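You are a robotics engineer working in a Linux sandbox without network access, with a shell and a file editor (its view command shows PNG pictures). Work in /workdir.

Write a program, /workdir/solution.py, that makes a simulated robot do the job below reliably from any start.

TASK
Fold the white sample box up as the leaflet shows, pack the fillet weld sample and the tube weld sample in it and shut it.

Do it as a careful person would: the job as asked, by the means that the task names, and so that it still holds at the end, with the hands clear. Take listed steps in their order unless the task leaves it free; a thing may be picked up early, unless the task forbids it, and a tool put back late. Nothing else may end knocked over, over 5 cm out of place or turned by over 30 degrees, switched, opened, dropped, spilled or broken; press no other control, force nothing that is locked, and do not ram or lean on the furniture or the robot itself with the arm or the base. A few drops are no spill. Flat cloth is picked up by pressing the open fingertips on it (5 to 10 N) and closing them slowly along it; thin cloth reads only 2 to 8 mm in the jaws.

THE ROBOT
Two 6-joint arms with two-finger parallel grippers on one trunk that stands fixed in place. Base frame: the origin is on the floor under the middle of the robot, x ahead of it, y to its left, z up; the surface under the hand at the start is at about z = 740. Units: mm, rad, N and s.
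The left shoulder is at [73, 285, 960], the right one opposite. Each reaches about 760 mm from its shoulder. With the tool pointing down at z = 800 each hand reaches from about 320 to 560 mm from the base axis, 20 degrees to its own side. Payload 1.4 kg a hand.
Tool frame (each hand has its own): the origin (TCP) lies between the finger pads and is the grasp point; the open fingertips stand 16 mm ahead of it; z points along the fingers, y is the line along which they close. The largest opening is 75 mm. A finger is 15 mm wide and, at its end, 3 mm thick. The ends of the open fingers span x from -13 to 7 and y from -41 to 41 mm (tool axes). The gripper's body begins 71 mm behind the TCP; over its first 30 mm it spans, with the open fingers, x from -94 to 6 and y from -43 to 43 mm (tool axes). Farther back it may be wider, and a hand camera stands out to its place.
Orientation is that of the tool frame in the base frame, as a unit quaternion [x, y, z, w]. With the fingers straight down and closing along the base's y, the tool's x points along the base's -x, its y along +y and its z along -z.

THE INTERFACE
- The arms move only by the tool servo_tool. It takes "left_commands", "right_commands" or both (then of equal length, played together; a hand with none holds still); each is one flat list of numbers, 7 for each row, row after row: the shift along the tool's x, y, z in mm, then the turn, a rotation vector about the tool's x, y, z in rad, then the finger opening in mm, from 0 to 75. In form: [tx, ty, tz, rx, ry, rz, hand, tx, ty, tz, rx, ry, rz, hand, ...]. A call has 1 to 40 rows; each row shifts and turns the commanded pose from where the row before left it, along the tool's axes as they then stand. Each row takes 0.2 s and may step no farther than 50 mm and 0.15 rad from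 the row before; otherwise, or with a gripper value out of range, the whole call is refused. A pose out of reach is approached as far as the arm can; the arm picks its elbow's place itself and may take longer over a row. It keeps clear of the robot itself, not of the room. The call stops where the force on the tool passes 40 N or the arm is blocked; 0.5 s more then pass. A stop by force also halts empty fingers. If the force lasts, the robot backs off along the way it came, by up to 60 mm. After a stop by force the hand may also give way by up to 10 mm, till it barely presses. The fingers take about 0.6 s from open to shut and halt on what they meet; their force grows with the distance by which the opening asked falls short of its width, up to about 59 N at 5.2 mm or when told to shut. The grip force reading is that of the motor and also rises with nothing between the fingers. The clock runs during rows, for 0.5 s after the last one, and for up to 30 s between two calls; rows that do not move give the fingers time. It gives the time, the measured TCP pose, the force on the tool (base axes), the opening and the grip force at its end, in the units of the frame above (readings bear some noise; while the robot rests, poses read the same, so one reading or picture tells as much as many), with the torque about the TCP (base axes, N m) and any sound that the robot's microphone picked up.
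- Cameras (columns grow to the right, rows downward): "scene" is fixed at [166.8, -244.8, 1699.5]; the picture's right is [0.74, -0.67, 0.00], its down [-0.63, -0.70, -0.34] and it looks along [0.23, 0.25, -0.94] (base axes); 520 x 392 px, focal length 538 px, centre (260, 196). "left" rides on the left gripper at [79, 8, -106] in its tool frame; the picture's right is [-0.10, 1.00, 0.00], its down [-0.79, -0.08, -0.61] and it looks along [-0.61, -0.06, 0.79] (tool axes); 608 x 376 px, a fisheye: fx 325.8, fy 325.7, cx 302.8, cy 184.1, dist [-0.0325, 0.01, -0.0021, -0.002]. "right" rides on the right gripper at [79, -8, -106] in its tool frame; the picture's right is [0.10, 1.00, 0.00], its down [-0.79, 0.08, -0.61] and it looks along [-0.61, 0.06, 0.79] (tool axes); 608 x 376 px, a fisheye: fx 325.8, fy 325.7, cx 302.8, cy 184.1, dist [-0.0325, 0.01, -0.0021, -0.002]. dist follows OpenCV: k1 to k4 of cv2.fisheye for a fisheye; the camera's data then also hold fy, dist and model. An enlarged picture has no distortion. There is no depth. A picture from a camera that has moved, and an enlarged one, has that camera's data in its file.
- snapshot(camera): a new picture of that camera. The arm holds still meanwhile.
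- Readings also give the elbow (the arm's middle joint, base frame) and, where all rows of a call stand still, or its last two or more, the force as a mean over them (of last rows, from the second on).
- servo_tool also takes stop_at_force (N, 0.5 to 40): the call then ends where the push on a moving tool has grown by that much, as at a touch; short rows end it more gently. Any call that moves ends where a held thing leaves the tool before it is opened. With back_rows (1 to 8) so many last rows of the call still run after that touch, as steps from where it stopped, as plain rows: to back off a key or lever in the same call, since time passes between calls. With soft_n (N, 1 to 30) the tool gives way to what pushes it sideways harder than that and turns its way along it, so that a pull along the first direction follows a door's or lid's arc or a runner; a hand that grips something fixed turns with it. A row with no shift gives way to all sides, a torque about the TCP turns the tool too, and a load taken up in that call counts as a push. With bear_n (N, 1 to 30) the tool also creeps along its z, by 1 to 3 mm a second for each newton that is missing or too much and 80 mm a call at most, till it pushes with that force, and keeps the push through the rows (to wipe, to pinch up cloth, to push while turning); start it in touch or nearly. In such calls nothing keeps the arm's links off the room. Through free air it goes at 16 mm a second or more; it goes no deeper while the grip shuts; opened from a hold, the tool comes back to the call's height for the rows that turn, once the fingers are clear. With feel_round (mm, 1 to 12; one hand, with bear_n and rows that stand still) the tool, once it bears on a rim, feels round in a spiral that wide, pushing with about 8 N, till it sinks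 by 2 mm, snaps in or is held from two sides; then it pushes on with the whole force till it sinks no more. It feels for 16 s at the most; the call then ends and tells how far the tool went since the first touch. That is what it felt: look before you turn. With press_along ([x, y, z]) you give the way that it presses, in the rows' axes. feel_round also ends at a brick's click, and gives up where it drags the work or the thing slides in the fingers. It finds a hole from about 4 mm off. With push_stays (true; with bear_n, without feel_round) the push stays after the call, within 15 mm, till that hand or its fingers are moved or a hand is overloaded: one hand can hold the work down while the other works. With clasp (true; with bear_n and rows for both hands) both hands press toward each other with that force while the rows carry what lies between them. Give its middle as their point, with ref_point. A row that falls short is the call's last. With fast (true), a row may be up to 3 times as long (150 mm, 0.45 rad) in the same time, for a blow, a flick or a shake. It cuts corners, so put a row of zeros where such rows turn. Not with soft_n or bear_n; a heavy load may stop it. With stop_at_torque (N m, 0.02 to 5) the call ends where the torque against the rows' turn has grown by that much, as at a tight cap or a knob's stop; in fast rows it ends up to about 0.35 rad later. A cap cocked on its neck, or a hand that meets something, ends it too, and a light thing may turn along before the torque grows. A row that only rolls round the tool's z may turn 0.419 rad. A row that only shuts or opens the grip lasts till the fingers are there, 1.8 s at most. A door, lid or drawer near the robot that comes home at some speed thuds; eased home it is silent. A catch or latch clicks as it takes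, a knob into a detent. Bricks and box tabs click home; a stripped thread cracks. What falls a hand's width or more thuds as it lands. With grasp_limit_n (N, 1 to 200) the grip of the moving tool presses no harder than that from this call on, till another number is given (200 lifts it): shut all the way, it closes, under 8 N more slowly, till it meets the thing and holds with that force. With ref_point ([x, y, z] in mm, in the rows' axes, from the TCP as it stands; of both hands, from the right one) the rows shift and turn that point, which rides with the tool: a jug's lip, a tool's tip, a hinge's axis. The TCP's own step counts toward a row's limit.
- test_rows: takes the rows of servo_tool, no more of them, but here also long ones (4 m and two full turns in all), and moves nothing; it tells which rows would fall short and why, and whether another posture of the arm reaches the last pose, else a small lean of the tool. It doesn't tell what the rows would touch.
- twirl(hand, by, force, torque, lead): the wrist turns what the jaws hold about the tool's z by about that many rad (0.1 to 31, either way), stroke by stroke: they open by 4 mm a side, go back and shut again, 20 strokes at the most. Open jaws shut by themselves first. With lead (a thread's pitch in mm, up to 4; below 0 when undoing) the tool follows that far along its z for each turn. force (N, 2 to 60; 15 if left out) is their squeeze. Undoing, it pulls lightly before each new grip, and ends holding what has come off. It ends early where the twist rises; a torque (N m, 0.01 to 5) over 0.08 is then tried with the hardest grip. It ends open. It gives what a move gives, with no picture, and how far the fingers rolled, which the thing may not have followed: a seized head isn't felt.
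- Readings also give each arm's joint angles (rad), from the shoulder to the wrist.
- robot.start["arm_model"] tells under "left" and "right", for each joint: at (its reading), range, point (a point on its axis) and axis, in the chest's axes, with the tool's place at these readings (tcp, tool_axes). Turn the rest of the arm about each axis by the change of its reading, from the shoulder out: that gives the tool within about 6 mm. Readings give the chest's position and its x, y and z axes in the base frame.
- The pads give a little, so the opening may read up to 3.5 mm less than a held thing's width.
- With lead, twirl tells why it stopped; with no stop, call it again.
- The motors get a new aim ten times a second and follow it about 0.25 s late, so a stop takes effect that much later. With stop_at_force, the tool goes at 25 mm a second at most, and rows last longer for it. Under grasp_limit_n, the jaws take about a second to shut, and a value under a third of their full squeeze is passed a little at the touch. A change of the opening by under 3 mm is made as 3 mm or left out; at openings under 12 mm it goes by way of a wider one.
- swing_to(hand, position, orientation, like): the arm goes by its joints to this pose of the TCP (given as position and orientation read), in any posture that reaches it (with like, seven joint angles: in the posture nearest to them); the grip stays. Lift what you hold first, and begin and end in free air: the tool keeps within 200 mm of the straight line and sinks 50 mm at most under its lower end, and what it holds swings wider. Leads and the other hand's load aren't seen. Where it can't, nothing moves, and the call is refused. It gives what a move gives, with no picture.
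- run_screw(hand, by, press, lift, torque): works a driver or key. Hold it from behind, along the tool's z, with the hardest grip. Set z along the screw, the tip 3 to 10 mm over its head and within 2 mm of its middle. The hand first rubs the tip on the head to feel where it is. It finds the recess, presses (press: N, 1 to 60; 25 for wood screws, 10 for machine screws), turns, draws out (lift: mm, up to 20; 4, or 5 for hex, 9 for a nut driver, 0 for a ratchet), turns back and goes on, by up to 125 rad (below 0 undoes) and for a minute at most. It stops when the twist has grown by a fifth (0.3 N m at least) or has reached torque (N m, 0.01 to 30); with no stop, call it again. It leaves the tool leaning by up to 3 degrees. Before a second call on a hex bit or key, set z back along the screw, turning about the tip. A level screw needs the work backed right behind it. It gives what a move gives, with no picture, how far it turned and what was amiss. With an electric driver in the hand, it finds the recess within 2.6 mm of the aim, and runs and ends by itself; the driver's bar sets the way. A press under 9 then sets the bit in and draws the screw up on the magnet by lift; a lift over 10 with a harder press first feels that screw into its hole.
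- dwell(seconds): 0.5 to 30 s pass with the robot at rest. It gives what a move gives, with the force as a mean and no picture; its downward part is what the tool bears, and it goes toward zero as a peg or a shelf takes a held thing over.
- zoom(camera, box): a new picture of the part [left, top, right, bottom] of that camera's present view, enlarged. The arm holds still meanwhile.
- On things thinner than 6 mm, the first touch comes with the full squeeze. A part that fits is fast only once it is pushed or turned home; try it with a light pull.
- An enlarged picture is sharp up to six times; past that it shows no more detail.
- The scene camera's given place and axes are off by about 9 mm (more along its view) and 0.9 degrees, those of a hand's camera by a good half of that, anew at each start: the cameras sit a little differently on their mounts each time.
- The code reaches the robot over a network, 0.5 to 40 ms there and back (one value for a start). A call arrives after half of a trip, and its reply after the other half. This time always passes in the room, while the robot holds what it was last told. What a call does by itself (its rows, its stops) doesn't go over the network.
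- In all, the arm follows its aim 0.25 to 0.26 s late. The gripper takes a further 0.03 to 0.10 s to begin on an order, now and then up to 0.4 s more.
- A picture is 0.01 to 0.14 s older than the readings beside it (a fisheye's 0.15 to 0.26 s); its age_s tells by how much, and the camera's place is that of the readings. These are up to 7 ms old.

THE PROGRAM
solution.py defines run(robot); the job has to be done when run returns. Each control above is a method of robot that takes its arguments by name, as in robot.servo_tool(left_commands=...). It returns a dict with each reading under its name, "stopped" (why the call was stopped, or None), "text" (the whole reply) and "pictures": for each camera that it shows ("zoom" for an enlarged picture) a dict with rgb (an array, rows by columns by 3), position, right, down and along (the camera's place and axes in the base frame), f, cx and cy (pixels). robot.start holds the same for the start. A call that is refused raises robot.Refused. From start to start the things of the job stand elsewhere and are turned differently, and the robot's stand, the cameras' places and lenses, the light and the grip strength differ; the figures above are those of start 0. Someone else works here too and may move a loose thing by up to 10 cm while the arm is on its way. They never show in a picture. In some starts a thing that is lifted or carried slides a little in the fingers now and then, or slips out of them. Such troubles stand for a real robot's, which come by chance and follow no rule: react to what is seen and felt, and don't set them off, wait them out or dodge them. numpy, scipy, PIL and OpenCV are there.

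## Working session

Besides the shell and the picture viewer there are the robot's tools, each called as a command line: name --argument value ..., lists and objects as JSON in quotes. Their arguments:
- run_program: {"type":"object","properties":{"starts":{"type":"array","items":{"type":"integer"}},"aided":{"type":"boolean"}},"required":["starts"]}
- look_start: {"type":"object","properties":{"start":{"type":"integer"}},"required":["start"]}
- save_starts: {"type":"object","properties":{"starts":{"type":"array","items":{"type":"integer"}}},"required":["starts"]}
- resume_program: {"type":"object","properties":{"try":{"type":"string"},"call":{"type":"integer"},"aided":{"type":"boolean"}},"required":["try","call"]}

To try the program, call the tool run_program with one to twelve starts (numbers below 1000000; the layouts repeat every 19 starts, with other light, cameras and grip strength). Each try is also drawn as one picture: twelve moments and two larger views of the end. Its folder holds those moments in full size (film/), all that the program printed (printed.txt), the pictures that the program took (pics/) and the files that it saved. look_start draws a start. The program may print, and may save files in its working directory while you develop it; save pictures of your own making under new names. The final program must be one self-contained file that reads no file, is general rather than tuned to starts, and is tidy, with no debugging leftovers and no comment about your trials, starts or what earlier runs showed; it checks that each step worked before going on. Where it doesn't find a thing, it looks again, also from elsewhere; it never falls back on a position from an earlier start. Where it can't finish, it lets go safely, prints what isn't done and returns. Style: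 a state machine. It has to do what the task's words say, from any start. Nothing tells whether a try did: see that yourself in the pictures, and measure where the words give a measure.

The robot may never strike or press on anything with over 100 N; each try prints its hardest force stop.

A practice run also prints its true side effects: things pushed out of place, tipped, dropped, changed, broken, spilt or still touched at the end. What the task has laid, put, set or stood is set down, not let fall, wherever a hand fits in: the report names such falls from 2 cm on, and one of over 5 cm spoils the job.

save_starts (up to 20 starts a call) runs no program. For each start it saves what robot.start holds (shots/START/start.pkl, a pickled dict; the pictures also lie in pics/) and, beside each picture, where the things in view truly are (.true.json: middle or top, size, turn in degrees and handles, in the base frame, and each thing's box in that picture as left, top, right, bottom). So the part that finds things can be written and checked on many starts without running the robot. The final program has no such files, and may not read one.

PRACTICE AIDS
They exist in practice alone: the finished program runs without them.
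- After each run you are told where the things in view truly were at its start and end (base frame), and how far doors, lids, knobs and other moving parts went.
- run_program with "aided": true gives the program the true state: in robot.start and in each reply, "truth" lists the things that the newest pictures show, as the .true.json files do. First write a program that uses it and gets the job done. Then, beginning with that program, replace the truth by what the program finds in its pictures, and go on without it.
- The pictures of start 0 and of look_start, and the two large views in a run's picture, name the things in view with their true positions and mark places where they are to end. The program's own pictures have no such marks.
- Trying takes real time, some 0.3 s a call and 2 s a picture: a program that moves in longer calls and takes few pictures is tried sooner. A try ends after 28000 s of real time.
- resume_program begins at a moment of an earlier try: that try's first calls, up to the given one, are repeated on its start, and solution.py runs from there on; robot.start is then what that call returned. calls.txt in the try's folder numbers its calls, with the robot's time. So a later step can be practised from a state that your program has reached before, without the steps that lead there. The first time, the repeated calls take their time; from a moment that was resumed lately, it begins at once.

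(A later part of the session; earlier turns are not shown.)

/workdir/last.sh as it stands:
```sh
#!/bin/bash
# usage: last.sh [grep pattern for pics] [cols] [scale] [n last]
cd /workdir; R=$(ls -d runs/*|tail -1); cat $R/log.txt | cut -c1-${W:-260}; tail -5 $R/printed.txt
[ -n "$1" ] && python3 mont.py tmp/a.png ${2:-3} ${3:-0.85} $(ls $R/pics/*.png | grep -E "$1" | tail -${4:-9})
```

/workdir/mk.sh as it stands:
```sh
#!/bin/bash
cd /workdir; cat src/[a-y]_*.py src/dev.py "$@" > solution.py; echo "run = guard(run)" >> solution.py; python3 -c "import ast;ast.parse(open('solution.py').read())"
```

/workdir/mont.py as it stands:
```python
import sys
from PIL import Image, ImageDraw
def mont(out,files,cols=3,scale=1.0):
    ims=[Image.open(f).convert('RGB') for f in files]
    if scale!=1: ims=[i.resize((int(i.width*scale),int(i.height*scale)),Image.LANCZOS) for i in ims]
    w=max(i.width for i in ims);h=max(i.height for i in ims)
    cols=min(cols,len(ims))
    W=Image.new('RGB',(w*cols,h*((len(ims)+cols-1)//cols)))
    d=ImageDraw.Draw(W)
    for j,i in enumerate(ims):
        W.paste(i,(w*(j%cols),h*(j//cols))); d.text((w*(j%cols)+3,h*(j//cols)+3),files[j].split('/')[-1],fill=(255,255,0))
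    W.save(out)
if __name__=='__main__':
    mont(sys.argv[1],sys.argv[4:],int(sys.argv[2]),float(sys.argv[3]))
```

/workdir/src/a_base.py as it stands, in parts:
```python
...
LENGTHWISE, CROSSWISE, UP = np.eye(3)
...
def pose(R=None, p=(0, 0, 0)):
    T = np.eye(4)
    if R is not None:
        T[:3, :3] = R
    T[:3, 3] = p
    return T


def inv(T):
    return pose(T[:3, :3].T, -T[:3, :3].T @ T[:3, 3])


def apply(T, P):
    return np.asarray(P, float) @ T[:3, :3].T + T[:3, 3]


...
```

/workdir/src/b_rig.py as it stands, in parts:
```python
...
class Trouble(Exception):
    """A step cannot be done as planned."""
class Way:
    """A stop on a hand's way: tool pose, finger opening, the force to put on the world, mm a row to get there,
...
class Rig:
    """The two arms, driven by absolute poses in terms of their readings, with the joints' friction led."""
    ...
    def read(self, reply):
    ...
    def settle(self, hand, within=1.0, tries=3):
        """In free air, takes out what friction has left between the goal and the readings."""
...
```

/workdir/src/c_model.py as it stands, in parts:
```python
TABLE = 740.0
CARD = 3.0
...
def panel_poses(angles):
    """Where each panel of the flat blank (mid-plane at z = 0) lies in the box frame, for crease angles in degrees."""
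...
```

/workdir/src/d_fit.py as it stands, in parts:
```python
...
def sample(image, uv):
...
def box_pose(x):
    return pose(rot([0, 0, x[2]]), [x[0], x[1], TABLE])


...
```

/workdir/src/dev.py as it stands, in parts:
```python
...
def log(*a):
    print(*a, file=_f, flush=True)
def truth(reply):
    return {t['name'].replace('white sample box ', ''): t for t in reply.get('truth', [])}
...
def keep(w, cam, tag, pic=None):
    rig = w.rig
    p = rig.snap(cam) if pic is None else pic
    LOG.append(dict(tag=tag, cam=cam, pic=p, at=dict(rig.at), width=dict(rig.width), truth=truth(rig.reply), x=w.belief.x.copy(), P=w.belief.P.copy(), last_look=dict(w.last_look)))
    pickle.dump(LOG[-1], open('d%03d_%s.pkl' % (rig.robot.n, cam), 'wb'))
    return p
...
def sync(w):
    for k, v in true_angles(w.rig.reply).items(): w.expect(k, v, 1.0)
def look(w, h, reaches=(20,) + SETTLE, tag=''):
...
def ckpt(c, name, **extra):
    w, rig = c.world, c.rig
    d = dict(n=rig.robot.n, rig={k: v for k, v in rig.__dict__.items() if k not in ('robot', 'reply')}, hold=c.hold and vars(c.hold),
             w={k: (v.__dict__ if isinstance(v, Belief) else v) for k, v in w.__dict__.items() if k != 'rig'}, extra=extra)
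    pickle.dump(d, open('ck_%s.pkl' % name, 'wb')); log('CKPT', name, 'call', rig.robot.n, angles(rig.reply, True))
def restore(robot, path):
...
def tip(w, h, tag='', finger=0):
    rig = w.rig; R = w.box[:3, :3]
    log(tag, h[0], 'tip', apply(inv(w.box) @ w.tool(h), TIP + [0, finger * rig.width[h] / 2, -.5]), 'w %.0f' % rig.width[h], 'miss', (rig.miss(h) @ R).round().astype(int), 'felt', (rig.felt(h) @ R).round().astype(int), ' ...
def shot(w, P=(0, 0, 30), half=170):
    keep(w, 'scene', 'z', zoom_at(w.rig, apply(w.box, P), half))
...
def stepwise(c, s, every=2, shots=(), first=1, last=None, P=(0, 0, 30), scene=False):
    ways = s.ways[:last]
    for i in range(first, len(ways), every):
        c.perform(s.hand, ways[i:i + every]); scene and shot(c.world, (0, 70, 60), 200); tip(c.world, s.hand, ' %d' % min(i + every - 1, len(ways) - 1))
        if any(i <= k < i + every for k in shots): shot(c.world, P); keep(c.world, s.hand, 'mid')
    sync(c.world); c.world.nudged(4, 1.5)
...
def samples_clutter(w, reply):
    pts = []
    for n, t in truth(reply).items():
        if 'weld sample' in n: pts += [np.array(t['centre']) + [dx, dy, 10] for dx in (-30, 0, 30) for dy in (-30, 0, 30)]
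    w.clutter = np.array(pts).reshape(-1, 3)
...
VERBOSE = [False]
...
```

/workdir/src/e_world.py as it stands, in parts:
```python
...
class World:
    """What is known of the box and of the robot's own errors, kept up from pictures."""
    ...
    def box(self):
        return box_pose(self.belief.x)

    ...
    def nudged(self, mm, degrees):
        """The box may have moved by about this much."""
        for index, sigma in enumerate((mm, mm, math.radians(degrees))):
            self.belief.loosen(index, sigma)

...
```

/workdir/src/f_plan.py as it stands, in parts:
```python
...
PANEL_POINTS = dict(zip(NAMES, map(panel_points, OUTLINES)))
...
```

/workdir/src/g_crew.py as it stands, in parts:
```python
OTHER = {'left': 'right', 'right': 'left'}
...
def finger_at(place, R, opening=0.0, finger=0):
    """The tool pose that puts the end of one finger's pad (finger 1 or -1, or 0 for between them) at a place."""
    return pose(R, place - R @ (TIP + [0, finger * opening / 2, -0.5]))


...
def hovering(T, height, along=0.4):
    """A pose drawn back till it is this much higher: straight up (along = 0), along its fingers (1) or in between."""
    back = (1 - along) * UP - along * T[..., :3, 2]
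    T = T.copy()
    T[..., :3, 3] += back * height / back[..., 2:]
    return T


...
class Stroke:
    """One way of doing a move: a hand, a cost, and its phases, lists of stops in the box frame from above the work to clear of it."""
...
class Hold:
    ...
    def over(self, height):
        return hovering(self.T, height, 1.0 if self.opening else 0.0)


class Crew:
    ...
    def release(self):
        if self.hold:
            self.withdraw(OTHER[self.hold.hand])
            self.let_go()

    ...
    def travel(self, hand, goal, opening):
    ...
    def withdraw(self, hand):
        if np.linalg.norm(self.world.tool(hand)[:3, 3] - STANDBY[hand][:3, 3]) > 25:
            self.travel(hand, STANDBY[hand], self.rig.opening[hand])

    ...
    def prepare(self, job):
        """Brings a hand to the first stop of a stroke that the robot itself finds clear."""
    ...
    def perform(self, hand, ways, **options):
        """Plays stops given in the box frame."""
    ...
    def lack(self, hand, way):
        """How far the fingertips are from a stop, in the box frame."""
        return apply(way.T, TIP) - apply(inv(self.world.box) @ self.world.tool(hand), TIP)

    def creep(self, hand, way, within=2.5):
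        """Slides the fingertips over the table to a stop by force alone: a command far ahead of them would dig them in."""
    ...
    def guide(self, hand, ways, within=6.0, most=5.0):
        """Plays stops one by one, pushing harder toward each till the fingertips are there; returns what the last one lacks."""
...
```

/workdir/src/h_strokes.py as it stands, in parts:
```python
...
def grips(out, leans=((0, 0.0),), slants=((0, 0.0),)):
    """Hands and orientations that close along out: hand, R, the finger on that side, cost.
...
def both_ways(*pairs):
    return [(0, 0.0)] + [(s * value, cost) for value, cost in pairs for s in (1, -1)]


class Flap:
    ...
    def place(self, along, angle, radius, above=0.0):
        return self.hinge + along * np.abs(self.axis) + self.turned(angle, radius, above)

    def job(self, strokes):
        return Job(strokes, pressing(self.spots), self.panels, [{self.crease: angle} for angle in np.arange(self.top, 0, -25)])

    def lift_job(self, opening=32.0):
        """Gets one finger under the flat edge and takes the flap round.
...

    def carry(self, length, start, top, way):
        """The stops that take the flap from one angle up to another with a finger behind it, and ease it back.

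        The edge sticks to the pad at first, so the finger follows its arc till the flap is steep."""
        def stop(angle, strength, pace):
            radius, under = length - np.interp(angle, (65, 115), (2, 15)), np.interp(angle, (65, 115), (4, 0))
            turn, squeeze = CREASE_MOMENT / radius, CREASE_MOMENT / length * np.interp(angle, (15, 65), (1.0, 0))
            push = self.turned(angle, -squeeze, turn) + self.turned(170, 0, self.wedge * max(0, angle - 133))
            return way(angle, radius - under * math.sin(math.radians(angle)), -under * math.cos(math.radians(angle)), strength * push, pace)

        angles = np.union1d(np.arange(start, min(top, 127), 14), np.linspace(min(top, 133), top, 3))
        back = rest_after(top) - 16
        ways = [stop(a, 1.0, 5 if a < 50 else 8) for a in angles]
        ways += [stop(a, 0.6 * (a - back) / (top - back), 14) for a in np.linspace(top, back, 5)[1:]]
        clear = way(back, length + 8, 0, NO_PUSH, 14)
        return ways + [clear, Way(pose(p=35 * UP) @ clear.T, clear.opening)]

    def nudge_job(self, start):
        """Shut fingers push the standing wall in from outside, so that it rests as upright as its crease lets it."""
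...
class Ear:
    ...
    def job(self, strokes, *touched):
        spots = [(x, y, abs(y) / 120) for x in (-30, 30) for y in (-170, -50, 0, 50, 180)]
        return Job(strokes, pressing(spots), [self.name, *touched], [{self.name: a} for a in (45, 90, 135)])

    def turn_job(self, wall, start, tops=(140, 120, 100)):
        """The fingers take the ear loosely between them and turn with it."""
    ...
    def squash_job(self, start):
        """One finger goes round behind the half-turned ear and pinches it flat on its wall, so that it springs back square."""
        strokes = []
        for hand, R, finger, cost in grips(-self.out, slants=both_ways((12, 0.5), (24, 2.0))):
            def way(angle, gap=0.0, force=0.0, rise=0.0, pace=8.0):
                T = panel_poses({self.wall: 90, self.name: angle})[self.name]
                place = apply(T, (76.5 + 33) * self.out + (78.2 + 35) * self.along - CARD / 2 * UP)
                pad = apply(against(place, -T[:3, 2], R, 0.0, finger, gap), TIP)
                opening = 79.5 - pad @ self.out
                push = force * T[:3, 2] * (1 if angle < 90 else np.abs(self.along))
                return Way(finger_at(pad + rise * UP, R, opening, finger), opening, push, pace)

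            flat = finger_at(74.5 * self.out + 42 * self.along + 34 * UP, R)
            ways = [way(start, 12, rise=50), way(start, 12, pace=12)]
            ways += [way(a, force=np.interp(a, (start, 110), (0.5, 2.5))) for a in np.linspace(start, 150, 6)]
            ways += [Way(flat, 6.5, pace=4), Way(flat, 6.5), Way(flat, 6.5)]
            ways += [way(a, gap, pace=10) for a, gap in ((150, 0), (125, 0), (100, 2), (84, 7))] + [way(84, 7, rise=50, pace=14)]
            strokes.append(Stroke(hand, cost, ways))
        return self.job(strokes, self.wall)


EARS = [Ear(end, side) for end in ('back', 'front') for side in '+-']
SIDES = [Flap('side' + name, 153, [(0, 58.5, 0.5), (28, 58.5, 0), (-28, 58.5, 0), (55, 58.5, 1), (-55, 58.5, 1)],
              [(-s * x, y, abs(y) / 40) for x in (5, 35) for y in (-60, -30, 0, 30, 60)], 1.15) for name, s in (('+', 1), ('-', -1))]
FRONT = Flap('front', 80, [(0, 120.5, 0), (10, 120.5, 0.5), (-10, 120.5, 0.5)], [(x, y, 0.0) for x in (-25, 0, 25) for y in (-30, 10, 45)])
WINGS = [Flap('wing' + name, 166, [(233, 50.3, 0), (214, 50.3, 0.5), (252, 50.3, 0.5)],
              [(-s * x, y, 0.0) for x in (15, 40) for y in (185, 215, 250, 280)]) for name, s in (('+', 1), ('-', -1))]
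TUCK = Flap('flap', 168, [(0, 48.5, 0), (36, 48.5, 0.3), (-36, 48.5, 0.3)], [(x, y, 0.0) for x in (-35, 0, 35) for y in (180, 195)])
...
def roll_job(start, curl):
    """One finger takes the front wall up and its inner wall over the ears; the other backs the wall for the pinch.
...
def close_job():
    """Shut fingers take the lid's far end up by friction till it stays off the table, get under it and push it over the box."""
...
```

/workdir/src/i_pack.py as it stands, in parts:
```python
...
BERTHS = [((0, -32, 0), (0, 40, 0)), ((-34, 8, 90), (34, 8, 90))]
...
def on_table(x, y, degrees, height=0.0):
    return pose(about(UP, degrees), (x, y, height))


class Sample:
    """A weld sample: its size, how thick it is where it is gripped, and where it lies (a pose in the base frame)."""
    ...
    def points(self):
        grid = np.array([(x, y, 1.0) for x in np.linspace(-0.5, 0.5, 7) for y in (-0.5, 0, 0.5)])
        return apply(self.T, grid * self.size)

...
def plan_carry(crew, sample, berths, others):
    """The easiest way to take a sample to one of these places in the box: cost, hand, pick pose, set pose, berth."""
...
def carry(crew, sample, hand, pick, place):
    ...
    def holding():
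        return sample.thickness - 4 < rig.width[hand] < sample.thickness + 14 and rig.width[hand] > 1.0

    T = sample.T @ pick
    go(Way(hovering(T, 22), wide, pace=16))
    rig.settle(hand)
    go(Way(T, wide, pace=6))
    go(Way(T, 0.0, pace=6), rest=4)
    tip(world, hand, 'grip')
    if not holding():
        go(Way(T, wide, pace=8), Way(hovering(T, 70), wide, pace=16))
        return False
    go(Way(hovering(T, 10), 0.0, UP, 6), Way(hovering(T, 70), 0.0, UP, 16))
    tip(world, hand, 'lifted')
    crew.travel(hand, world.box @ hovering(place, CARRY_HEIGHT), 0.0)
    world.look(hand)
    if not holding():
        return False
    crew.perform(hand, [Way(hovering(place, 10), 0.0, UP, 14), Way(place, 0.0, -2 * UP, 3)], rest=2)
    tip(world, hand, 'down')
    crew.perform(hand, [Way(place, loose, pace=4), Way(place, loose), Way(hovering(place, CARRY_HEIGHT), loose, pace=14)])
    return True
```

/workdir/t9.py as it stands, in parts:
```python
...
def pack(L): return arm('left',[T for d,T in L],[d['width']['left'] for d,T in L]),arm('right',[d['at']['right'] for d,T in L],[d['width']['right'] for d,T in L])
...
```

```bash
cd /workdir
python3 - <<'E'
def patch(f, rep):
    s=open(f).read()
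    for a,b in rep:
        assert a in s, (f, a)
        s=s.replace(a,b)
    open(f,'w').write(s)
patch('src/h_strokes.py', [
('''            ways = [way(start, 12, rise=50), way(start, 12, pace=12)]
            ways += [way(a, force=np.interp(a, (start, 110), (0.5, 2.5))) for a in np.linspace(start, 150, 6)]
            ways += [Way(flat, 6.5, pace=4), Way(flat, 6.5), Way(flat, 6.5)]
            ways += [way(a, gap, pace=10) for a, gap in ((150, 0), (125, 0), (100, 2), (84, 7))] + [way(84, 7, rise=50, pace=14)]
            strokes.append(Stroke(hand, cost, ways))''','''            arc = [way(a, force=np.interp(a, (start, 110), (0.5, 2.5))) for a in np.linspace(start, 145, 6)]
            leave = [way(a, gap, pace=10) for a, gap in ((150, 0), (125, 0), (100, 2), (84, 7))] + [way(84, 7, rise=50, pace=14)]
            strokes.append(Stroke(hand, cost, [way(start, 12, rise=50), way(start, 12, pace=12)] + arc[:3], arc[3:],
                                  [Way(flat, 6.5, pace=4)] + [Way(flat, 6.5)] * 4 + leave))'''),
('''    def carry(self, length, start, top, way):''','''    def push_job(self, start, opening=32.0):
        """Gets one finger behind a flap that stands off the table and takes it round."""
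        strokes = []
        for (hand, R, finger, tilt_cost), (along, length, cost) in itertools.product(
                grips(self.out, ((11, 0.0), (22, 0.5)), both_ways((20, 0.5))), self.places):
            def way(angle, radius, above, push, pace):
                return Way(finger_at(self.place(along, angle, radius, above - CARD / 2), R, opening, finger), opening, push, pace)

            carry = self.carry(length, start, self.top, way)
            behind = [Way(pose(p=12 * self.out + rise * UP) @ carry[0].T, opening, pace=12) for rise in (50, 0)]
            strokes.append(Stroke(hand, cost + tilt_cost, behind, carry[:2], carry[2:]))
        return self.job(strokes)

    def carry(self, length, start, top, way):'''),
])
E
cat > src/j_steps.py <<'E'


def play(crew, job):
    """Makes a stroke; every second phase of it is felt through stop by stop."""
    stroke = crew.prepare(job)
    for k, phase in enumerate(stroke.phases):
        crew.guide(stroke.hand, phase) if k % 2 else crew.perform(stroke.hand, phase)
    return stroke.hand


def lift(crew, job):
    """Takes a flat flap up by its edge, in another way each time that the finger does not get under it."""
    for _ in range(3):
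        stroke = crew.prepare(job)
        hand, (near, edge, walk, rise, carry) = stroke.hand, stroke.phases
        crew.perform(hand, near)
        crew.rig.settle(hand)
        crew.perform(hand, edge[:1])
        crew.creep(hand, edge[1])
        crew.perform(hand, walk)
        if np.linalg.norm(crew.lack(hand, walk[-1])) < 14:
            crew.guide(hand, rise)
            crew.perform(hand, carry)
            break
        crew.perform(hand, [Way(pose(p=40 * UP) @ walk[-1].T, walk[-1].opening, pace=14)])
        stroke.cost += 3
    return hand


def roll(crew, job):
    """Rolls the front wall over the ears and works it down till both tabs have clicked; gives up where it jams."""
    stroke = crew.prepare(job)
    hand, (over, down, seat, leave), before = stroke.hand, stroke.phases, crew.rig.clicks
    crew.perform(hand, over)
    if any(crew.guide(hand, [way], most=8.0)[2] < -14 for way in down):
        crew.perform(hand, [Way(pose(p=50 * UP) @ over[-1].T, over[-1].opening, pace=10)])
        return hand
    for way in seat * 3:
        crew.perform(hand, [way], rest=3)
        if crew.rig.clicks >= before + 2:
            break
    crew.perform(hand, leave)
    return hand
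E
cat > src/k_task.py <<'E'


class Task:
    """The state machine: each state is a method, and the next one follows from what was last seen of the box."""

    def __init__(self, crew):
        self.crew, self.world, self.rig = crew, crew.world, crew.rig
        self.tries = {}

    def next_state(self):
        angles, tried = self.world.angles, lambda *state: self.tries.get(state, 0)
        if angles['top'] + angles['inner'] < 165 or angles['top'] < 80:
            for side in SIDES:
                if angles[side.crease] < 65:
                    return self.fold, side
            for ear in EARS:
                if angles[ear.name] < 42:
                    return self.turn_ear, ear
                if angles[ear.name] < 86 - 2 * tried(self.squash_ear, ear):
                    return self.squash_ear, ear
            if angles['front'] < 15:
                return self.fold, FRONT
            for side in SIDES:
                if angles[side.crease] < 84 and tried(self.nudge, side) <= tried(self.roll_front, FRONT):
                    return self.nudge, side
            return self.roll_front, FRONT
        return None

    def fold(self, flap):
        start = self.world.angles[flap.crease]
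        if math.radians(start) * flap.places[0][1] < 12:
            hand = lift(self.crew, flap.lift_job())
        else:
            hand = play(self.crew, flap.push_job(start))
        self.inspect(hand, flap.crease)

    def nudge(self, side):
        self.inspect(play(self.crew, side.nudge_job(self.world.angles[side.crease])), side.crease)

    def turn_ear(self, ear):
        self.inspect(play(self.crew, ear.turn_job(self.world.angles[ear.wall], self.world.angles[ear.name])), ear.name)

    def squash_ear(self, ear):
        self.inspect(play(self.crew, ear.squash_job(self.world.angles[ear.name])), ear.name)

    def roll_front(self, front):
        angles = self.world.angles
        self.inspect(roll(self.crew, roll_job(angles['front'], angles['top'] + angles['inner'])), front.crease)

    def inspect(self, hand, crease):
        self.world.nudged(4.0, 1.5)
        self.world.look(hand)

    def run(self):
        while state := self.next_state():
            self.tries[state] = self.tries.get(state, 0) + 1
            if self.tries[state] > 3:
                raise Trouble('tried too often')
            self.step(*state)

    def step(self, action, thing):
        action(thing)
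E
cat >> src/dev.py <<'E'
def _step(self, action, thing):
    name = action.__name__
    log('STATE', name, getattr(thing, 'name', None) or getattr(thing, 'crease', '')); VERBOSE[0] = name in LOUD
    action(thing); VERBOSE[0] = False; ckpt(self.crew, str(self.rig.robot.n))
Task.step = _step
LOUD = set()
def truth_clutter(w):
    keep(w, 'scene', 'sc'); samples_clutter(w, w.rig.reply)
def _free(self, places):
    ok = (places[:, 0] > 280) & (places[:, 0] < 540) & (places[:, 1] > -200) & (places[:, 1] < 200)
    low = np.vstack([apply(T, PANEL_POINTS[n])[::7] for n, T in panel_poses(self.angles).items()])[:, :2]
    if len(self.clutter):
        for k in np.flatnonzero(ok):
            local = apply(inv(box_pose(places[k])), self.clutter)[:, :2]
            ok[k] = np.linalg.norm(local[:, None] - low, axis=2).min() > 25
    return ok
World.free_for = _free
E
cat > exp14.py <<'E'


def run(robot):
    c, w, rig = restore(robot, '038/side-'); sync(w); truth_clutter(w)
    LOUD.update(['roll_front', 'squash_ear'])
    Task(c).run(); shot(w)
E
./mk.sh exp14.py
```

```text
(no output)
```

resume_program --try "038_start1" --call 46 --aided true

```text
start 1: the program ran to its end; ended at 538 s after 248 calls; force stops 0; side effects: sample box is still touched; picture: runs/063_start1/film.png
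truly, at the start (base frame, mm): white sample box middle [375.0, 14.0, 741.0], turned 35.0 degrees; fillet weld sample middle [452.0, -250.0, 749.0], turned 143.0 degrees; white sample box inside top [374.0, 16.0, 743.0], turned 35.0 degrees; tube weld sample middle [317.0, -239.0, 751.0], turned -115.0 degrees; white sample box left back ear middle [227.0, 41.0, 741.0], turned to 0.0 degrees (shut 90.0, open 0.0); white sample box back wall middle [311.0, 105.0, 741.0], turned to -0.0 degrees (shut 90.0, open 0.0); white sample box left side middle [289.0, -47.0, 741.0], turned to -0.0 degrees (shut 90.0, open 0.0); white sample box left lid wing middle [171.0, 139.0, 741.0], turned to 0.0 degrees (shut 90.0, open 0.0); white sample box lid middle [249.0, 191.0, 741.0], turned to 0.0 degrees (shut 90.0, open 0.0); white sample box right back ear middle [398.0, 163.0, 741.0], turned to 0.0 degrees (shut 90.0, open 0.0); white sample box left front ear middle [351.0, -134.0, 741.0], turned to -0.0 degrees (shut 90.0, open 0.0); white sample box right side middle [461.0, 76.0, 741.0], turned to -0.0 degrees (shut 90.0, open 0.0); white sample box front wall middle [439.0, -76.0, 741.0], turned to -0.0 degrees (shut 90.0, open 0.0); white sample box right lid wing middle [324.0, 248.0, 741.0], turned to 0.0 degrees (shut 90.0, open 0.0); white sample box wall top middle [458.0, -102.0, 741.0], turned to -0.0 degrees (shut 90.0, open 0.0); white sample box inner wall middle [476.0, -128.0, 741.0], turned to -0.0 degrees (shut 90.0, open 0.0)
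truly, at the end (base frame, mm): white sample box middle [423.0, 70.0, 741.0], turned -29.0 degrees; fillet weld sample middle [452.0, -250.0, 749.0], turned 143.0 degrees; white sample box inside top [424.0, 72.0, 743.0], turned -29.0 degrees; tube weld sample middle [274.0, -190.0, 751.0], turned -114.0 degrees; white sample box left back ear middle [419.0, 160.0, 771.0], turned to 93.7 degrees (shut 90.0, open 0.0); white sample box right back ear middle [502.0, 115.0, 771.0], turned to 90.8 degrees (shut 90.0, open 0.0); white sample box wall top middle [384.0, 2.0, 800.0], turned to 86.9 degrees (shut 90.0, open 0.0); white sample box back wall middle [477.0, 167.0, 741.0], turned to 0.0 degrees (shut 90.0, open 0.0); white sample box left side middle [356.0, 108.0, 771.0], turned to 89.1 degrees (shut 90.0, open 0.0); white sample box left front ear middle [343.0, 25.0, 771.0], turned to 89.6 degrees (shut 90.0, open 0.0); white sample box right side middle [490.0, 32.0, 771.0], turned to 89.1 degrees (shut 90.0, open 0.0); white sample box inner wall middle [386.0, 5.0, 771.0], turned to 92.4 degrees (shut 90.0, open 0.0); white sample box front wall middle [383.0, -1.0, 771.0], turned to 89.5 degrees (shut 90.0, open 0.0); white sample box right front ear middle [426.0, -21.0, 771.0], turned to 89.6 degrees (shut 90.0, open 0.0); white sample box lid middle [529.0, 259.0, 741.0], turned to -0.0 degrees (shut 90.0, open 0.0); white sample box left lid wing middle [449.0, 308.0, 742.0], turned to 0.1 degrees (shut 90.0, open 0.0)
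truly, parts that move: white sample box left back ear turns from 90 (shut) to 0 (open) degrees: 0 at the start, -22.1 to 144.6 on the way, 93.7 at the end; white sample box back wall turns from 90 (shut) to 0 (open) degrees: -0 at the start, -0.2 to 1.1 on the way, 0 at the end; white sample box left side turns from 90 (shut) to 0 (open) degrees: -0 at the start, -0 to 92.8 on the way, 89.1 at the end; white sample box left lid wing turns from 90 (shut) to 0 (open) degrees: 0 at the start, 0 to 0.1 on the way, 0.1 at the end; white sample box lid turns from 90 (shut) to 0 (open) degrees: 0 at the start, 0 to 0.2 on the way, -0 at the end; white sample box right back ear turns from 90 (shut) to 0 (open) degrees: 0 at the start, -37.1 to 134.6 on the way, 90.8 at the end; white sample box left front ear turns from 90 (shut) to 0 (open) degrees: -0 at the start, -19.9 to 154.5 on the way, 89.6 at the end; white sample box right side turns from 90 (shut) to 0 (open) degrees: -0 at the start, -0 to 92 on the way, 89.1 at the end
```

```bash
cd /workdir; W=170 ./last.sh | grep -v "  look"
```

```text
STATE turn_ear back ear+
JOB back ear+ margin 0.0 call 61 t None
stroke left z[ -2  -2 -10] x[ 6  8 -3] hold [ -30. -170.] z[  0   0 -10] felt [ -0.  -0. -21.]
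CKPT 64 call 64 S+=85 S-=84 be+=58 be-=-22 fe+=-37 fe-=-20 box=374,15,742,38,0
STATE squash_ear back ear+
JOB back ear+ margin 0.0 call 68 t None
stroke left z[  0   0 -10] x[ 0 10  0] hold [ -30. -170.] z[  0   0 -10] felt [ -0.  -0. -21.]
   . l tip [ 63.2 103.7  35.7] w 40 miss [-3 11 -2] felt [ 0 -1 -1] | S+=88 be+=88
   . l tip [59.4 85.9 36.4] w 49 miss [-4 14 -3] felt [ 0 -1 -1] | S+=92 be+=110
   . l tip [56.  93.5 35.8] w 49 miss [-1  7 -2] felt [ 0  0 -3] | be+=99
   . l tip [ 52.8 101.2  33.7] w 49 miss [ 2 -1  0] felt [ 0  0 -3] | be+=91
   . l tip [51.  93.4 32.7] w 49 miss [  3 -11   2] felt [ 0 -1 -1] | be+=101
   . l tip [53.8 81.3 32.7] w 49 miss [1 0 1] felt [ 1 -1 -1] | be+=114
   . l tip [57.8 63.7 33.2] w 42 miss [ 1 -1  1] felt [0 0 0] | S+=90 be+=135
   . l tip [ 63.3 128.2  83.3] w 32 miss [0 1 1] felt [0 0 0] | S+=88 be+=91
CKPT 77 call 77 S+=88 S-=84 be+=91 be-=-22 fe+=-37 fe-=-20
STATE turn_ear back ear-
JOB back ear- margin 0.0 call 81 t None
stroke left z[  1   0 -10] x[-4  9  0] hold [ -30. -170.] z[  0   0 -10] felt [ -0.  -0. -21.]
CKPT 84 call 84 S+=88 S-=84 be+=91 be-=47 fe+=-37 fe-=-20
STATE squash_ear back ear-
  RESEED, share 0.44
JOB back ear- margin 0.0 call 98 t None
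stroke right z[  0   2 -10] x[ 0 10  2] hold [ 30. 180.] z[ -3   0 -10] felt [ -1.  -0. -23.]
   . r tip [-73.2 131.2  36.4] w 34 miss [11 -3 -2] felt [ 2 -2  1] | S-=92 be-=57
   . r tip [-70.7 119.8  40. ] w 49 miss [15 -7 -6] felt [ 2 -4 -1] | be-=72
   . r tip [-70.1 118.9  39.7] w 49 miss [15 -7 -6] felt [ 4 -4 -3] | 
   . r tip [-69.3 118.4  39.5] w 48 miss [14 -6 -5] felt [ 6 -5 -5] | 
   . r tip [-57.5  99.3  39.7] w 54 miss [  5 -10  -6] felt [ 6 -6 -4] | be-=83 box=392,21,742,44,0
   . r tip [-57.3  98.7  39.5] w 53 miss [ 5 -9 -5] felt [ 6 -8 -5] | 
   . r tip [-57.3  98.3  39.1] w 54 miss [ 5 -9 -5] felt [ 6 -9 -4] | 
   . r tip [-35.7  62.3  38.7] w 45 miss [-20   3  -5] felt [ 3 -6 -4] | be-=117 box=402,25,742,47,0
   . r tip [-36.7  61.8  38.3] w 45 miss [-19   3  -4] felt [ 0 -5 -4] | be-=118
   . r tip [-43.1  44.2  31.5] w 45 miss [-13  20   2] felt [-2 -2 -3] | be-=145
   . r tip [-62.9 136.5  85.8] w 32 miss [-1  0 -2] felt [0 0 0] | S-=84 be-=94 fe-=-19 box=393,19,742,44,0
  RESEED, share 0.19
CKPT 110 call 110 S+=88 S-=84 be+=91 be-=94 fe+=-37 fe-=-19
STATE turn_ear front ear+
SHUNT [375.  35.   0.]
  RESEED, share 0.51
  -> S-=83 box=375,34,742,0,0
JOB front ear+ margin 0.0 call 130 t None
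stroke right z[ -2   2 -10] x[ 6 -8 -3] hold [ 30. 180.] z[  0   0 -10] felt [ -0.   0. -23.]
CKPT 133 call 133 S+=82 be+=91 be-=94 fe+=58
STATE squash_ear front ear+
JOB front ear+ margin 0.0 call 137 t None
stroke right z[  0   2 -10] x[  0 -10  -2] hold [ 30. 180.] z[  0   0 -10] felt [ -0.   0. -23.]
   . r tip [ 60.3 -99.7  35.8] w 39 miss [ 0 -6 -2] felt [0 1 1] | S+=84 fe+=83
   . r tip [ 59.2 -88.9  37.8] w 45 miss [-2 -3 -4] felt [0 2 0] | fe+=94
   . r tip [ 58.8 -88.7  38.3] w 45 miss [-2 13 -5] felt [-1  3 -2] | S+=83 fe+=96
   . r tip [ 58.5 -87.8  38.2] w 46 miss [-2 12 -4] felt [-1  5 -4] | 
   . r tip [ 58.3 -87.2  38.2] w 46 miss [-1 11 -4] felt [-1  6 -6] | fe+=97
   . r tip [ 60.1 -86.8  39.1] w 38 miss [ 1 26 -6] felt [-1  9 -5] | S+=84 fe+=100
   . r tip [ 60.1 -86.3  39.1] w 38 miss [ 1 26 -6] felt [-1 10 -5] | 
   . r tip [ 60.1 -86.3  39.1] w 38 miss [ 1 26 -6] felt [-1 10 -5] | 
   . r tip [  62.9 -121.1   83.1] w 34 miss [0 1 1] felt [-1  0  2] | S+=88 fe+=73 box=376,34,742,0,0
CKPT 147 call 147 S+=88 be+=91 be-=94 fe+=73
STATE squash_ear front ear+
JOB front ear+ margin 0.0 call 151 t None
stroke right z[  0   2 -10] x[  0 -10  -2] hold [ 30. 180.] z[  0   0 -10] felt [ -0.   0. -22.]
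   . r tip [ 59.6 -91.2  37.2] w 43 miss [-2 -8 -3] felt [0 1 0] | S+=87 fe+=92
   . r tip [ 57.9 -75.4  38.6] w 46 miss [ -1 -11  -4] felt [0 1 1] | fe+=110
   . r tip [ 54.3 -80.1  35. ] w 46 miss [ 2 -6 -1] felt [ 0  0 -1] | S+=89 fe+=106
   . r tip [ 55.5 -84.   33.7] w 46 miss [ 1 -3  0] felt [ 0  0 -1] | fe+=104
   . r tip [ 52.9 -82.   29.7] w 46 miss [4 9 4] felt [0 0 1] | S+=90 fe+=108
   . r tip [ 57.7 -76.   32.6] w 46 miss [0 3 1] felt [0 1 1] | S+=87 fe+=114
   . r tip [ 64.5 -61.2  36.9] w 37 miss [-4  2 -3] felt [0 1 0] | S+=83 fe+=132
   . r tip [  62.4 -121.3   84.3] w 34 miss [0 1 0] felt [0 0 1] | S+=89 fe+=90
CKPT 160 call 160 S+=89 be+=91 be-=94 fe+=90
STATE turn_ear front ear-
  RESEED, share 0.54
JOB front ear- margin 0.0 call 174 t None
stroke left z[  0  -2 -10] x[ 3  9 -2] hold [  30. -170.] z[-3  5 -8] felt [ -0.   0. -22.]
CKPT 177 call 177 S+=88 S-=80 be+=91 be-=94 fe+=90 fe-=67
STATE squash_ear front ear-
JOB front ear- margin 0.0 call 187 t None
stroke left z[ 0 -4 -9] x[ 0  9 -4] hold [  30. -170.] z[-3  5 -8] felt [ -1.   0. -22.]
   . l tip [-61.4 -96.3  30. ] w 41 miss [ 2 -2  4] felt [0 2 2] | fe-=92
   . l tip [-59.3 -94.6  34.2] w 44 miss [2 9 0] felt [0 4 2] | S-=83 fe-=91 F=-4 I=2 B=1 box=376,34,743,0,1
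   . l tip [-59.  -93.9  34.2] w 44 miss [2 8 0] felt [0 5 2] | 
   . l tip [-58.8 -93.1  34.2] w 44 miss [2 7 0] felt [1 6 2] | 
   . l tip [-53.5 -82.2  38. ] w 44 miss [-4 10 -4] felt [0 6 0] | fe-=95 T=1 box=387,38,743,-4,1
   . l tip [-54.1 -81.6  37.4] w 44 miss [-4 10 -4] felt [ 0  8 -1] | S-=82 box=388,38,743,-4,1
   . l tip [-63.7 -69.7  32.4] w 44 miss [ 5 -2  2] felt [ 0  7 -2] | S-=65 fe-=106 F=-1 I=0 box=400,40,742,-8,0
   . l tip [-68.  -40.2  21.6] w 35 miss [  6 -18  13] felt [0 5 1] | S-=50 fe-=154 F=-0 T=-0 B=-0 box=420,41,742,-14,0
   . l tip [-57.2 -40.8  29.6] w 35 miss [ -4 -17   4] felt [-1  2  3] | S-=61 fe-=138
   . l tip [-56.  -50.4  35.2] w 35 miss [-6 -8 -1] felt [0 0 2] | S-=63 fe-=124
   . l tip [ -59.9 -115.8   81.9] w 34 miss [-2  0  2] felt [ 0  0 -1] | S-=71 fe-=89
  RESEED, share 0.11
CKPT 199 call 199 S+=88 S-=71 be+=91 be-=94 fe+=90 fe-=89
STATE fold front
  RESEED, share 0.46
JOB front margin 0.0 call 213 t None
stroke right z[  0   2 -10] x[-10  -2   0] hold [ 0. 10.] z[  2  -3 -10] felt [ -0.   0. -21.]
  RESEED, share 0.50
CKPT 223 call 223 S+=88 S-=71 be+=91 be-=94 fe+=90 fe-=89 F=26 box=420,41,741,-14,0
STATE nudge side-
JOB side- margin 0.0 call 235 t None
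stroke right z[  0   0 -10] x[-9  5  0] hold [-30. 180.] z[  0   0 -10] felt [ -0.   0. -22.]
CKPT 237 call 237 S+=88 S-=72 be+=91 be-=94 fe-=89 F=26 box=420,41,742,-14,0
STATE roll_front front
SHUNT [425.  70. -30.]
  -> box=423,70,742,-29,0
  RESEED, share 0.43
JOB front margin 0.0 call 257 t None
stroke right z[-4  0 -9] x[-9  0  4] hold [ 0. 35.] z[  2  -3 -10] felt [ -0.   0. -21.]
   . r tip [-47.2 -65.2  74.7] w 66 miss [-1  1 -5] felt [ 0 -1 -3] | S-=80 fe+=94 fe-=112 F=91 T=63 I=16 box=423,70,741,-29,0
   . r tip [-46.9 -64.7  68.3] w 66 miss [ -1  -2 -12] felt [-1 -1 -7] | S-=81 fe+=109 fe-=113 T=56 I=29
   . r tip [-46.7 -64.7  63.8] w 66 miss [-1 -2 -7] felt [ -1  -2 -10] | S-=83 fe-=114 I=34
   . r tip [-46.3 -65.4  61.6] w 66 miss [-2 -2 -5] felt [ -1  -2 -13] | fe+=113 T=52 I=40
   . r tip [-47.6 -58.1  62.1] w 46 miss [ -1  -3 -14] felt [-1  0 -8] | S+=88 S-=84 T=48 I=48
   . r tip [-47.5 -58.7  60. ] w 46 miss [ -1  -2 -12] felt [ -1   0 -12] | 
   . r tip [-47.4 -58.8  58.7] w 46 miss [ -1  -2 -11] felt [ -1   0 -15] | S-=85 T=49 I=49
   . r tip [-47.3 -61.5  59.6] w 39 miss [ -1  -3 -19] felt [-2  1 -9] | fe+=117 fe-=112 T=39 I=63
   . r tip [-47.3 -62.4  57.4] w 39 miss [ -1  -2 -17] felt [ -2   1 -15] | S-=86 fe+=113 T=40
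   . r tip [-47.2 -62.6  57.1] w 39 miss [ -1  -2 -16] felt [ -2   1 -16] | fe+=112
   . r tip [-46.3 -69.8 116.8] w 66 miss [-2  5  3] felt [ 0 -1  1] | S-=84 fe+=90 fe-=89 F=52 T=30 I=33
  RESEED, share 0.51
CKPT 270 call 270 S+=88 S-=84 be+=91 be-=94 fe+=90 fe-=89 F=52 T=30 I=33
STATE roll_front front
  RESEED, share 0.36
JOB front margin 0.0 call 274 t None
stroke right z[-4  0 -9] x[-9  0  4] hold [ 0. 35.] z[  2  -3 -10] felt [ -0.   0. -20.]
   . r tip [-46.9 -67.2  63.8] w 66 miss [-1  3  6] felt [ 0 -1 -1] | F=86 T=50 I=50
   . r tip [-44.6 -69.5  48.1] w 66 miss [-3  2  8] felt [ 0 -2 -1] | fe-=90 F=88 T=54 I=63
   . r tip [-47.1 -69.   49. ] w 66 miss [-1  2  7] felt [ 0 -2  1] | 
   . r tip [-50.1 -67.4  53.6] w 66 miss [2 0 3] felt [ 0 -1  2] | fe-=89 F=86 I=58
   . r tip [-49.4 -59.4  50.3] w 44 miss [ 1 -2 -2] felt [ 0 -1 -3] | fe-=94 F=90 I=60
   . r tip [-47.9 -62.9  43.4] w 38 miss [ 0 -2 -3] felt [ 0  0 -4] | fe-=93 T=52 I=76
   . r tip [-47.8 -66.3  42. ] w 30 miss [ 0 -3 -7] felt [ 0  2 -4] | S-=86 I=86
   . r tip [-47.  -66.8  39.8] w 30 miss [-1 -2 -5] felt [ 0  1 -6] | T=53 I=87
   !! call 283 servo_tool stopped in row 3 (right hand): the held thing left the tool; the commanded pose is now the measured one :: stopped in row 3 (right hand): the he
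   . r tip [-49.8 -70.7  37.9] w 20 miss [ 2 -3 -6] felt [ 0  3 -4] | S-=87 fe-=92 T=55 I=103
   . r tip [-49.6 -70.9  35.5] w 20 miss [ 2 -3 -3] felt [ 0  3 -5] | I=104
   !! call 286 servo_tool stopped in row 3 (right hand): the held thing left the tool; the commanded pose is now the measured one :: stopped in row 3 (right hand): the he
   . r tip [-50.9 -76.2  26.9] w 12 miss [ 3 -1 -5] felt [-2  1 -4] | S-=88 fe-=90 T=59 I=115
   . r tip [-52.2 -76.8  25.2] w 12 miss [ 4 -1 -4] felt [-3  1 -5] | T=68 I=107
   . r tip [-51.9 -78.3  24.6] w 9 miss [ 4  1 -3] felt [-3  1 -6] | S+=89 T=75 I=105
   . r tip [-53.  -79.2  23.5] w 9 miss [ 5  2 -2] felt [-4  2 -6] | 
   !! call 291 servo_tool None :: heard: click, click
   . r tip [-52.7 -79.1  22.1] w 13 miss [4 2 0] felt [-4  1 -6] | S-=89 T=86 I=93
   . r tip [-47.6 -72.3 104.9] w 36 miss [ 0 -3 -5] felt [0 0 0] | F=90 T=87 I=92
  RESEED, share 0.31
CKPT 293 call 293 S+=89 S-=89 be+=91 be-=94 fe+=90 fe-=90 F=90 T=87 I=92
```

```bash
cd /workdir
cat > patch.py <<'E'
def patch(f, rep):
    s=open('/workdir/src/'+f).read()
    for a,b in rep:
        assert a in s, (f, a)
        s=s.replace(a,b)
    open('/workdir/src/'+f,'w').write(s)
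def between(f, a, b, new):
    s=open('/workdir/src/'+f).read(); i=s.index(a); j=s.index(b,i) if b else len(s)
    open('/workdir/src/'+f,'w').write(s[:i]+new+s[j:])
E
python3 - <<'E'
from patch import *
patch('h_strokes.py', [
("opening = 79.5 - pad @ self.out","opening = np.interp(angle, (115, 150), (92, 82)) - pad @ self.out"),
("(start, 110), (0.5, 2.5))","(start, 130), (0.3, 1.5))"),
("pace=12)] + arc[:3], arc[3:],","pace=12)] + arc[:-1], arc[-1:],"),
("((150, 0), (125, 0), (100, 2), (84, 7))] + [way(84, 7, rise=50, pace=14)]","((150, 0), (125, 0), (100, 2), (86, 7))] + [way(86, 7, rise=50, pace=14)]"),
])
patch('i_pack.py', [("    tip(world, hand, 'grip')\n",""),("    tip(world, hand, 'lifted')\n",""),("    tip(world, hand, 'down')\n","")])
patch('k_task.py', [("        return None\n","""        for sample in self.samples:
            if sample.berth is None:
                return self.pack, sample
        for flap in WINGS + [TUCK]:
            if angles[flap.crease] < 86:
                return self.fold, flap
        return None
"""),
("        self.tries = {}\n","""        self.tries = {}
        self.samples = [Sample('fillet weld sample', (80, 40, 18), 3.0, 6.0), Sample('tube weld sample', (90, 20, 20), 20.0, 4.0)]
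"""),
("    def inspect(self","""    def pack(self, sample):
        crew, world = self.crew, self.world
        other = next(s for s in self.samples if s is not sample)
        crew.release()
        self.find_samples('scene')
        berths = [b for pair in BERTHS if other.berth in (None, *pair) for b in pair if b != other.berth]
        world.clutter = other.points()
        cost, hand, pick, place, berth = plan_carry(crew, sample, berths, world.clutter)
        crew.withdraw(OTHER[hand])
        crew.travel(hand, hovering(sample.T @ pick, 70), sample.thickness + 30)
        self.find_samples(hand)
        if carry(crew, sample, hand, pick, place):
            sample.berth = berth
        world.clutter = np.zeros((0, 3))

    def inspect(self"""),
])
E
cat >> src/dev.py <<'E'
def _fs(self, cam):
    keep(self.world, cam, 'samples'); th = truth(self.rig.reply)
    for s in self.samples:
        if s.name in th: s.T = on_table(*th[s.name]['centre'][:2], th[s.name]['yaw'], TABLE)
Task.find_samples = _fs
E
cat > exp14.py <<'E'


def run(robot):
    c, w, rig = restore(robot, '063/293'); sync(w); truth_clutter(w)
    Task(c).run(); shot(w)
    s = c.prepare(close_job()); ckpt(c, 'lid0')
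    stepwise(c, s, 2, last=19, scene=True); ckpt(c, 'lid1')
E
./mk.sh exp14.py
```

```text
(no output)
```

resume_program --try "063_start1" --call 293 --aided true

```text
start 1: the program ran to its end; ended at 847 s after 178 calls; force stops 0; side effects: sample box roll is still touched; picture: runs/064_start1/film.png
truly, at the start (base frame, mm): white sample box middle [375.0, 14.0, 741.0], turned 35.0 degrees; fillet weld sample middle [452.0, -250.0, 749.0], turned 143.0 degrees; white sample box inside top [374.0, 16.0, 743.0], turned 35.0 degrees; tube weld sample middle [317.0, -239.0, 751.0], turned -115.0 degrees; white sample box left back ear middle [227.0, 41.0, 741.0], turned to 0.0 degrees (shut 90.0, open 0.0); white sample box back wall middle [311.0, 105.0, 741.0], turned to -0.0 degrees (shut 90.0, open 0.0); white sample box left side middle [289.0, -47.0, 741.0], turned to -0.0 degrees (shut 90.0, open 0.0); white sample box left lid wing middle [171.0, 139.0, 741.0], turned to 0.0 degrees (shut 90.0, open 0.0); white sample box lid middle [249.0, 191.0, 741.0], turned to 0.0 degrees (shut 90.0, open 0.0); white sample box right back ear middle [398.0, 163.0, 741.0], turned to 0.0 degrees (shut 90.0, open 0.0); white sample box left front ear middle [351.0, -134.0, 741.0], turned to -0.0 degrees (shut 90.0, open 0.0); white sample box right side middle [461.0, 76.0, 741.0], turned to -0.0 degrees (shut 90.0, open 0.0); white sample box front wall middle [439.0, -76.0, 741.0], turned to -0.0 degrees (shut 90.0, open 0.0); white sample box right lid wing middle [324.0, 248.0, 741.0], turned to 0.0 degrees (shut 90.0, open 0.0); white sample box wall top middle [458.0, -102.0, 741.0], turned to -0.0 degrees (shut 90.0, open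 0.0); white sample box inner wall middle [476.0, -128.0, 741.0], turned to -0.0 degrees (shut 90.0, open 0.0)
truly, at the end (base frame, mm): white sample box middle [317.0, -167.0, 741.0], turned -31.0 degrees; fillet weld sample middle [293.0, -194.0, 752.0], turned -31.0 degrees; white sample box inside top [317.0, -166.0, 743.0], turned -31.0 degrees; tube weld sample middle [332.0, -135.0, 754.0], turned 149.0 degrees; white sample box wall top middle [277.0, -234.0, 800.0], turned to 85.6 degrees (shut 90.0, open 0.0); white sample box right front ear middle [317.0, -259.0, 771.0], turned to 90.2 degrees (shut 90.0, open 0.0); white sample box front wall middle [275.0, -237.0, 771.0], turned to 90.5 degrees (shut 90.0, open 0.0); white sample box inner wall middle [279.0, -231.0, 771.0], turned to 93.6 degrees (shut 90.0, open 0.0); white sample box right side middle [383.0, -207.0, 771.0], turned to 89.1 degrees (shut 90.0, open 0.0); white sample box left side middle [250.0, -128.0, 771.0], turned to 89.1 degrees (shut 90.0, open 0.0); white sample box left back ear middle [315.0, -77.0, 771.0], turned to 93.6 degrees (shut 90.0, open 0.0); white sample box right back ear middle [397.0, -125.0, 771.0], turned to 90.8 degrees (shut 90.0, open 0.0); white sample box back wall middle [373.0, -72.0, 741.0], turned to 0.0 degrees (shut 90.0, open 0.0); white sample box left lid wing middle [366.0, 59.0, 764.0], turned to 86.7 degrees (shut 90.0, open 0.0); white sample box right lid wing middle [492.0, -16.0, 764.0], turned to 88.5 degrees (shut 90.0, open 0.0); white sample box lid middle [427.0, 18.0, 742.0], turned to -0.0 degrees (shut 90.0, open 0.0)
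truly, parts that move: white sample box left back ear turns from 90 (shut) to 0 (open) degrees: 0 at the start, -22.1 to 144.6 on the way, 93.6 at the end; white sample box back wall turns from 90 (shut) to 0 (open) degrees: -0 at the start, -0.4 to 1.1 on the way, 0 at the end; white sample box left side turns from 90 (shut) to 0 (open) degrees: -0 at the start, -0 to 92.8 on the way, 89.1 at the end; white sample box left lid wing turns from 90 (shut) to 0 (open) degrees: 0 at the start, 0 to 86.7 on the way, 86.7 at the end; white sample box lid turns from 90 (shut) to 0 (open) degrees: 0 at the start, -0.1 to 0.2 on the way, -0 at the end; white sample box right back ear turns from 90 (shut) to 0 (open) degrees: 0 at the start, -37.1 to 134.6 on the way, 90.8 at the end; white sample box left front ear turns from 90 (shut) to 0 (open) degrees: -0 at the start, -19.9 to 154.5 on the way, 89.6 at the end; white sample box right side turns from 90 (shut) to 0 (open) degrees: -0 at the start, -0 to 92 on the way, 89.1 at the end
```

```bash
cd /workdir; W=170 ./last.sh "zoom" 4 0.7 8 | grep -v "  look\|RESEED"
```

```text
STATE pack fillet weld sample
CKPT 315 call 315 S+=89 S-=89 be+=91 be-=94 fe+=90 fe-=90 F=90 T=87 I=92 box=423,70,741,-29,0
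STATE pack tube weld sample
CKPT 331 call 331 S+=89 S-=89 be+=91 be-=94 fe+=90 fe-=90 F=90 T=87 I=92
STATE fold wing+
SHUNT [ 300. -140.  -15.]
  -> T=86 I=94 box=296,-134,741,-16,0
JOB wing+ margin 0.0 call 348 t None
stroke left z[ -2   0 -10] x[ -2 -10   0] hold [-40. 185.] z[  3   2 -10] felt [  1.   0. -24.]
CKPT 363 call 363 S+=89 S-=89 be+=91 be-=94 T=86 I=94 box=296,-134,742,-16,0
STATE fold wing+
JOB wing+ margin 0.0 call 367 t None
stroke left z[ -2   0 -10] x[ -2 -10   0] hold [-40. 185.] z[  3   2 -10] felt [  1.   0. -24.]
CKPT 381 call 381 S+=89 S-=89 be+=91 be-=94 T=86 I=94 w+=88
STATE fold wing-
SHUNT [ 325. -175.  -30.]
  -> box=317,-168,741,-31,0
JOB wing- margin 0.0 call 401 t None
stroke left z[  2   0 -10] x[  2 -10   0] hold [ 15. 185.] z[  0   3 -10] felt [ -0.  -0. -21.]
CKPT 415 call 415 S+=89 S-=89 be+=91 be-=94 T=86 I=94 w+=88 w-=87
STATE fold flap
JOB flap margin 0.0 call 427 t None
stroke left z[  0  -2 -10] x[-10   2   0] hold [-35. 180.] z[-3  5 -8] felt [ -0.  -1. -20.]
CKPT 440 call 440 S+=89 S-=89 be+=91 be-=94 fe+=90 T=86 I=94 w+=88 w-=87 fl=88 box=316,-168,742,-31,0
JOB back margin 0.0 call 453 t None
stroke left z[ 2 -7 -7] x[-10  -2  -2] hold [ 25. -78.] z[-3  5 -8] felt [  1.   1. -12.]
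CKPT lid0 call 453 S+=89 S-=89 be+=91 be-=94 fe+=90 F=90 T=86 I=94 w+=88 w-=87 fl=88 box=316,-168,741,-31,0
 2 l tip [ -1.  291.2  15.7] w 0 miss [ 1  5 -5] felt [ 0 -3 -1] | fl=117 box=317,-168,741,-31,0
 4 l tip [ -5.3 268.3  74.9] w 0 miss [ 5 17 -5] felt [0 0 0] | fl=89
 6 l tip [ -6.5 242.4 123.5] w 0 miss [ 6 16  0] felt [ 1  0 -1] | 
 8 l tip [  2.7 304.1  55.8] w 0 miss [-3  1 -6] felt [ 0  0 -1] | box=317,-167,741,-31,0
 10 l tip [  9.2 290.6  12.2] w 0 miss [ -9 -21  -1] felt [ 0 -5 -2] | fl=130
 12 l tip [ -0.3 243.5  96.4] w 0 miss [ 0  3 -4] felt [0 0 1] | fl=88
 14 l tip [ -2.3 172.9 167.2] w 0 miss [ 2  6 -4] felt [0 0 0] | 
 16 l tip [ -3.3  81.  191.7] w 0 miss [ 3  4 -2] felt [ 0 -1 -1] | 
 18 l tip [ -3.7  16.9 174.6] w 0 miss [4 3 0] felt [0 0 0] | 
CKPT lid1 call 471 S+=89 S-=89 be+=91 be-=94 fe+=90 F=90 T=86 I=94 w+=88 w-=87
```

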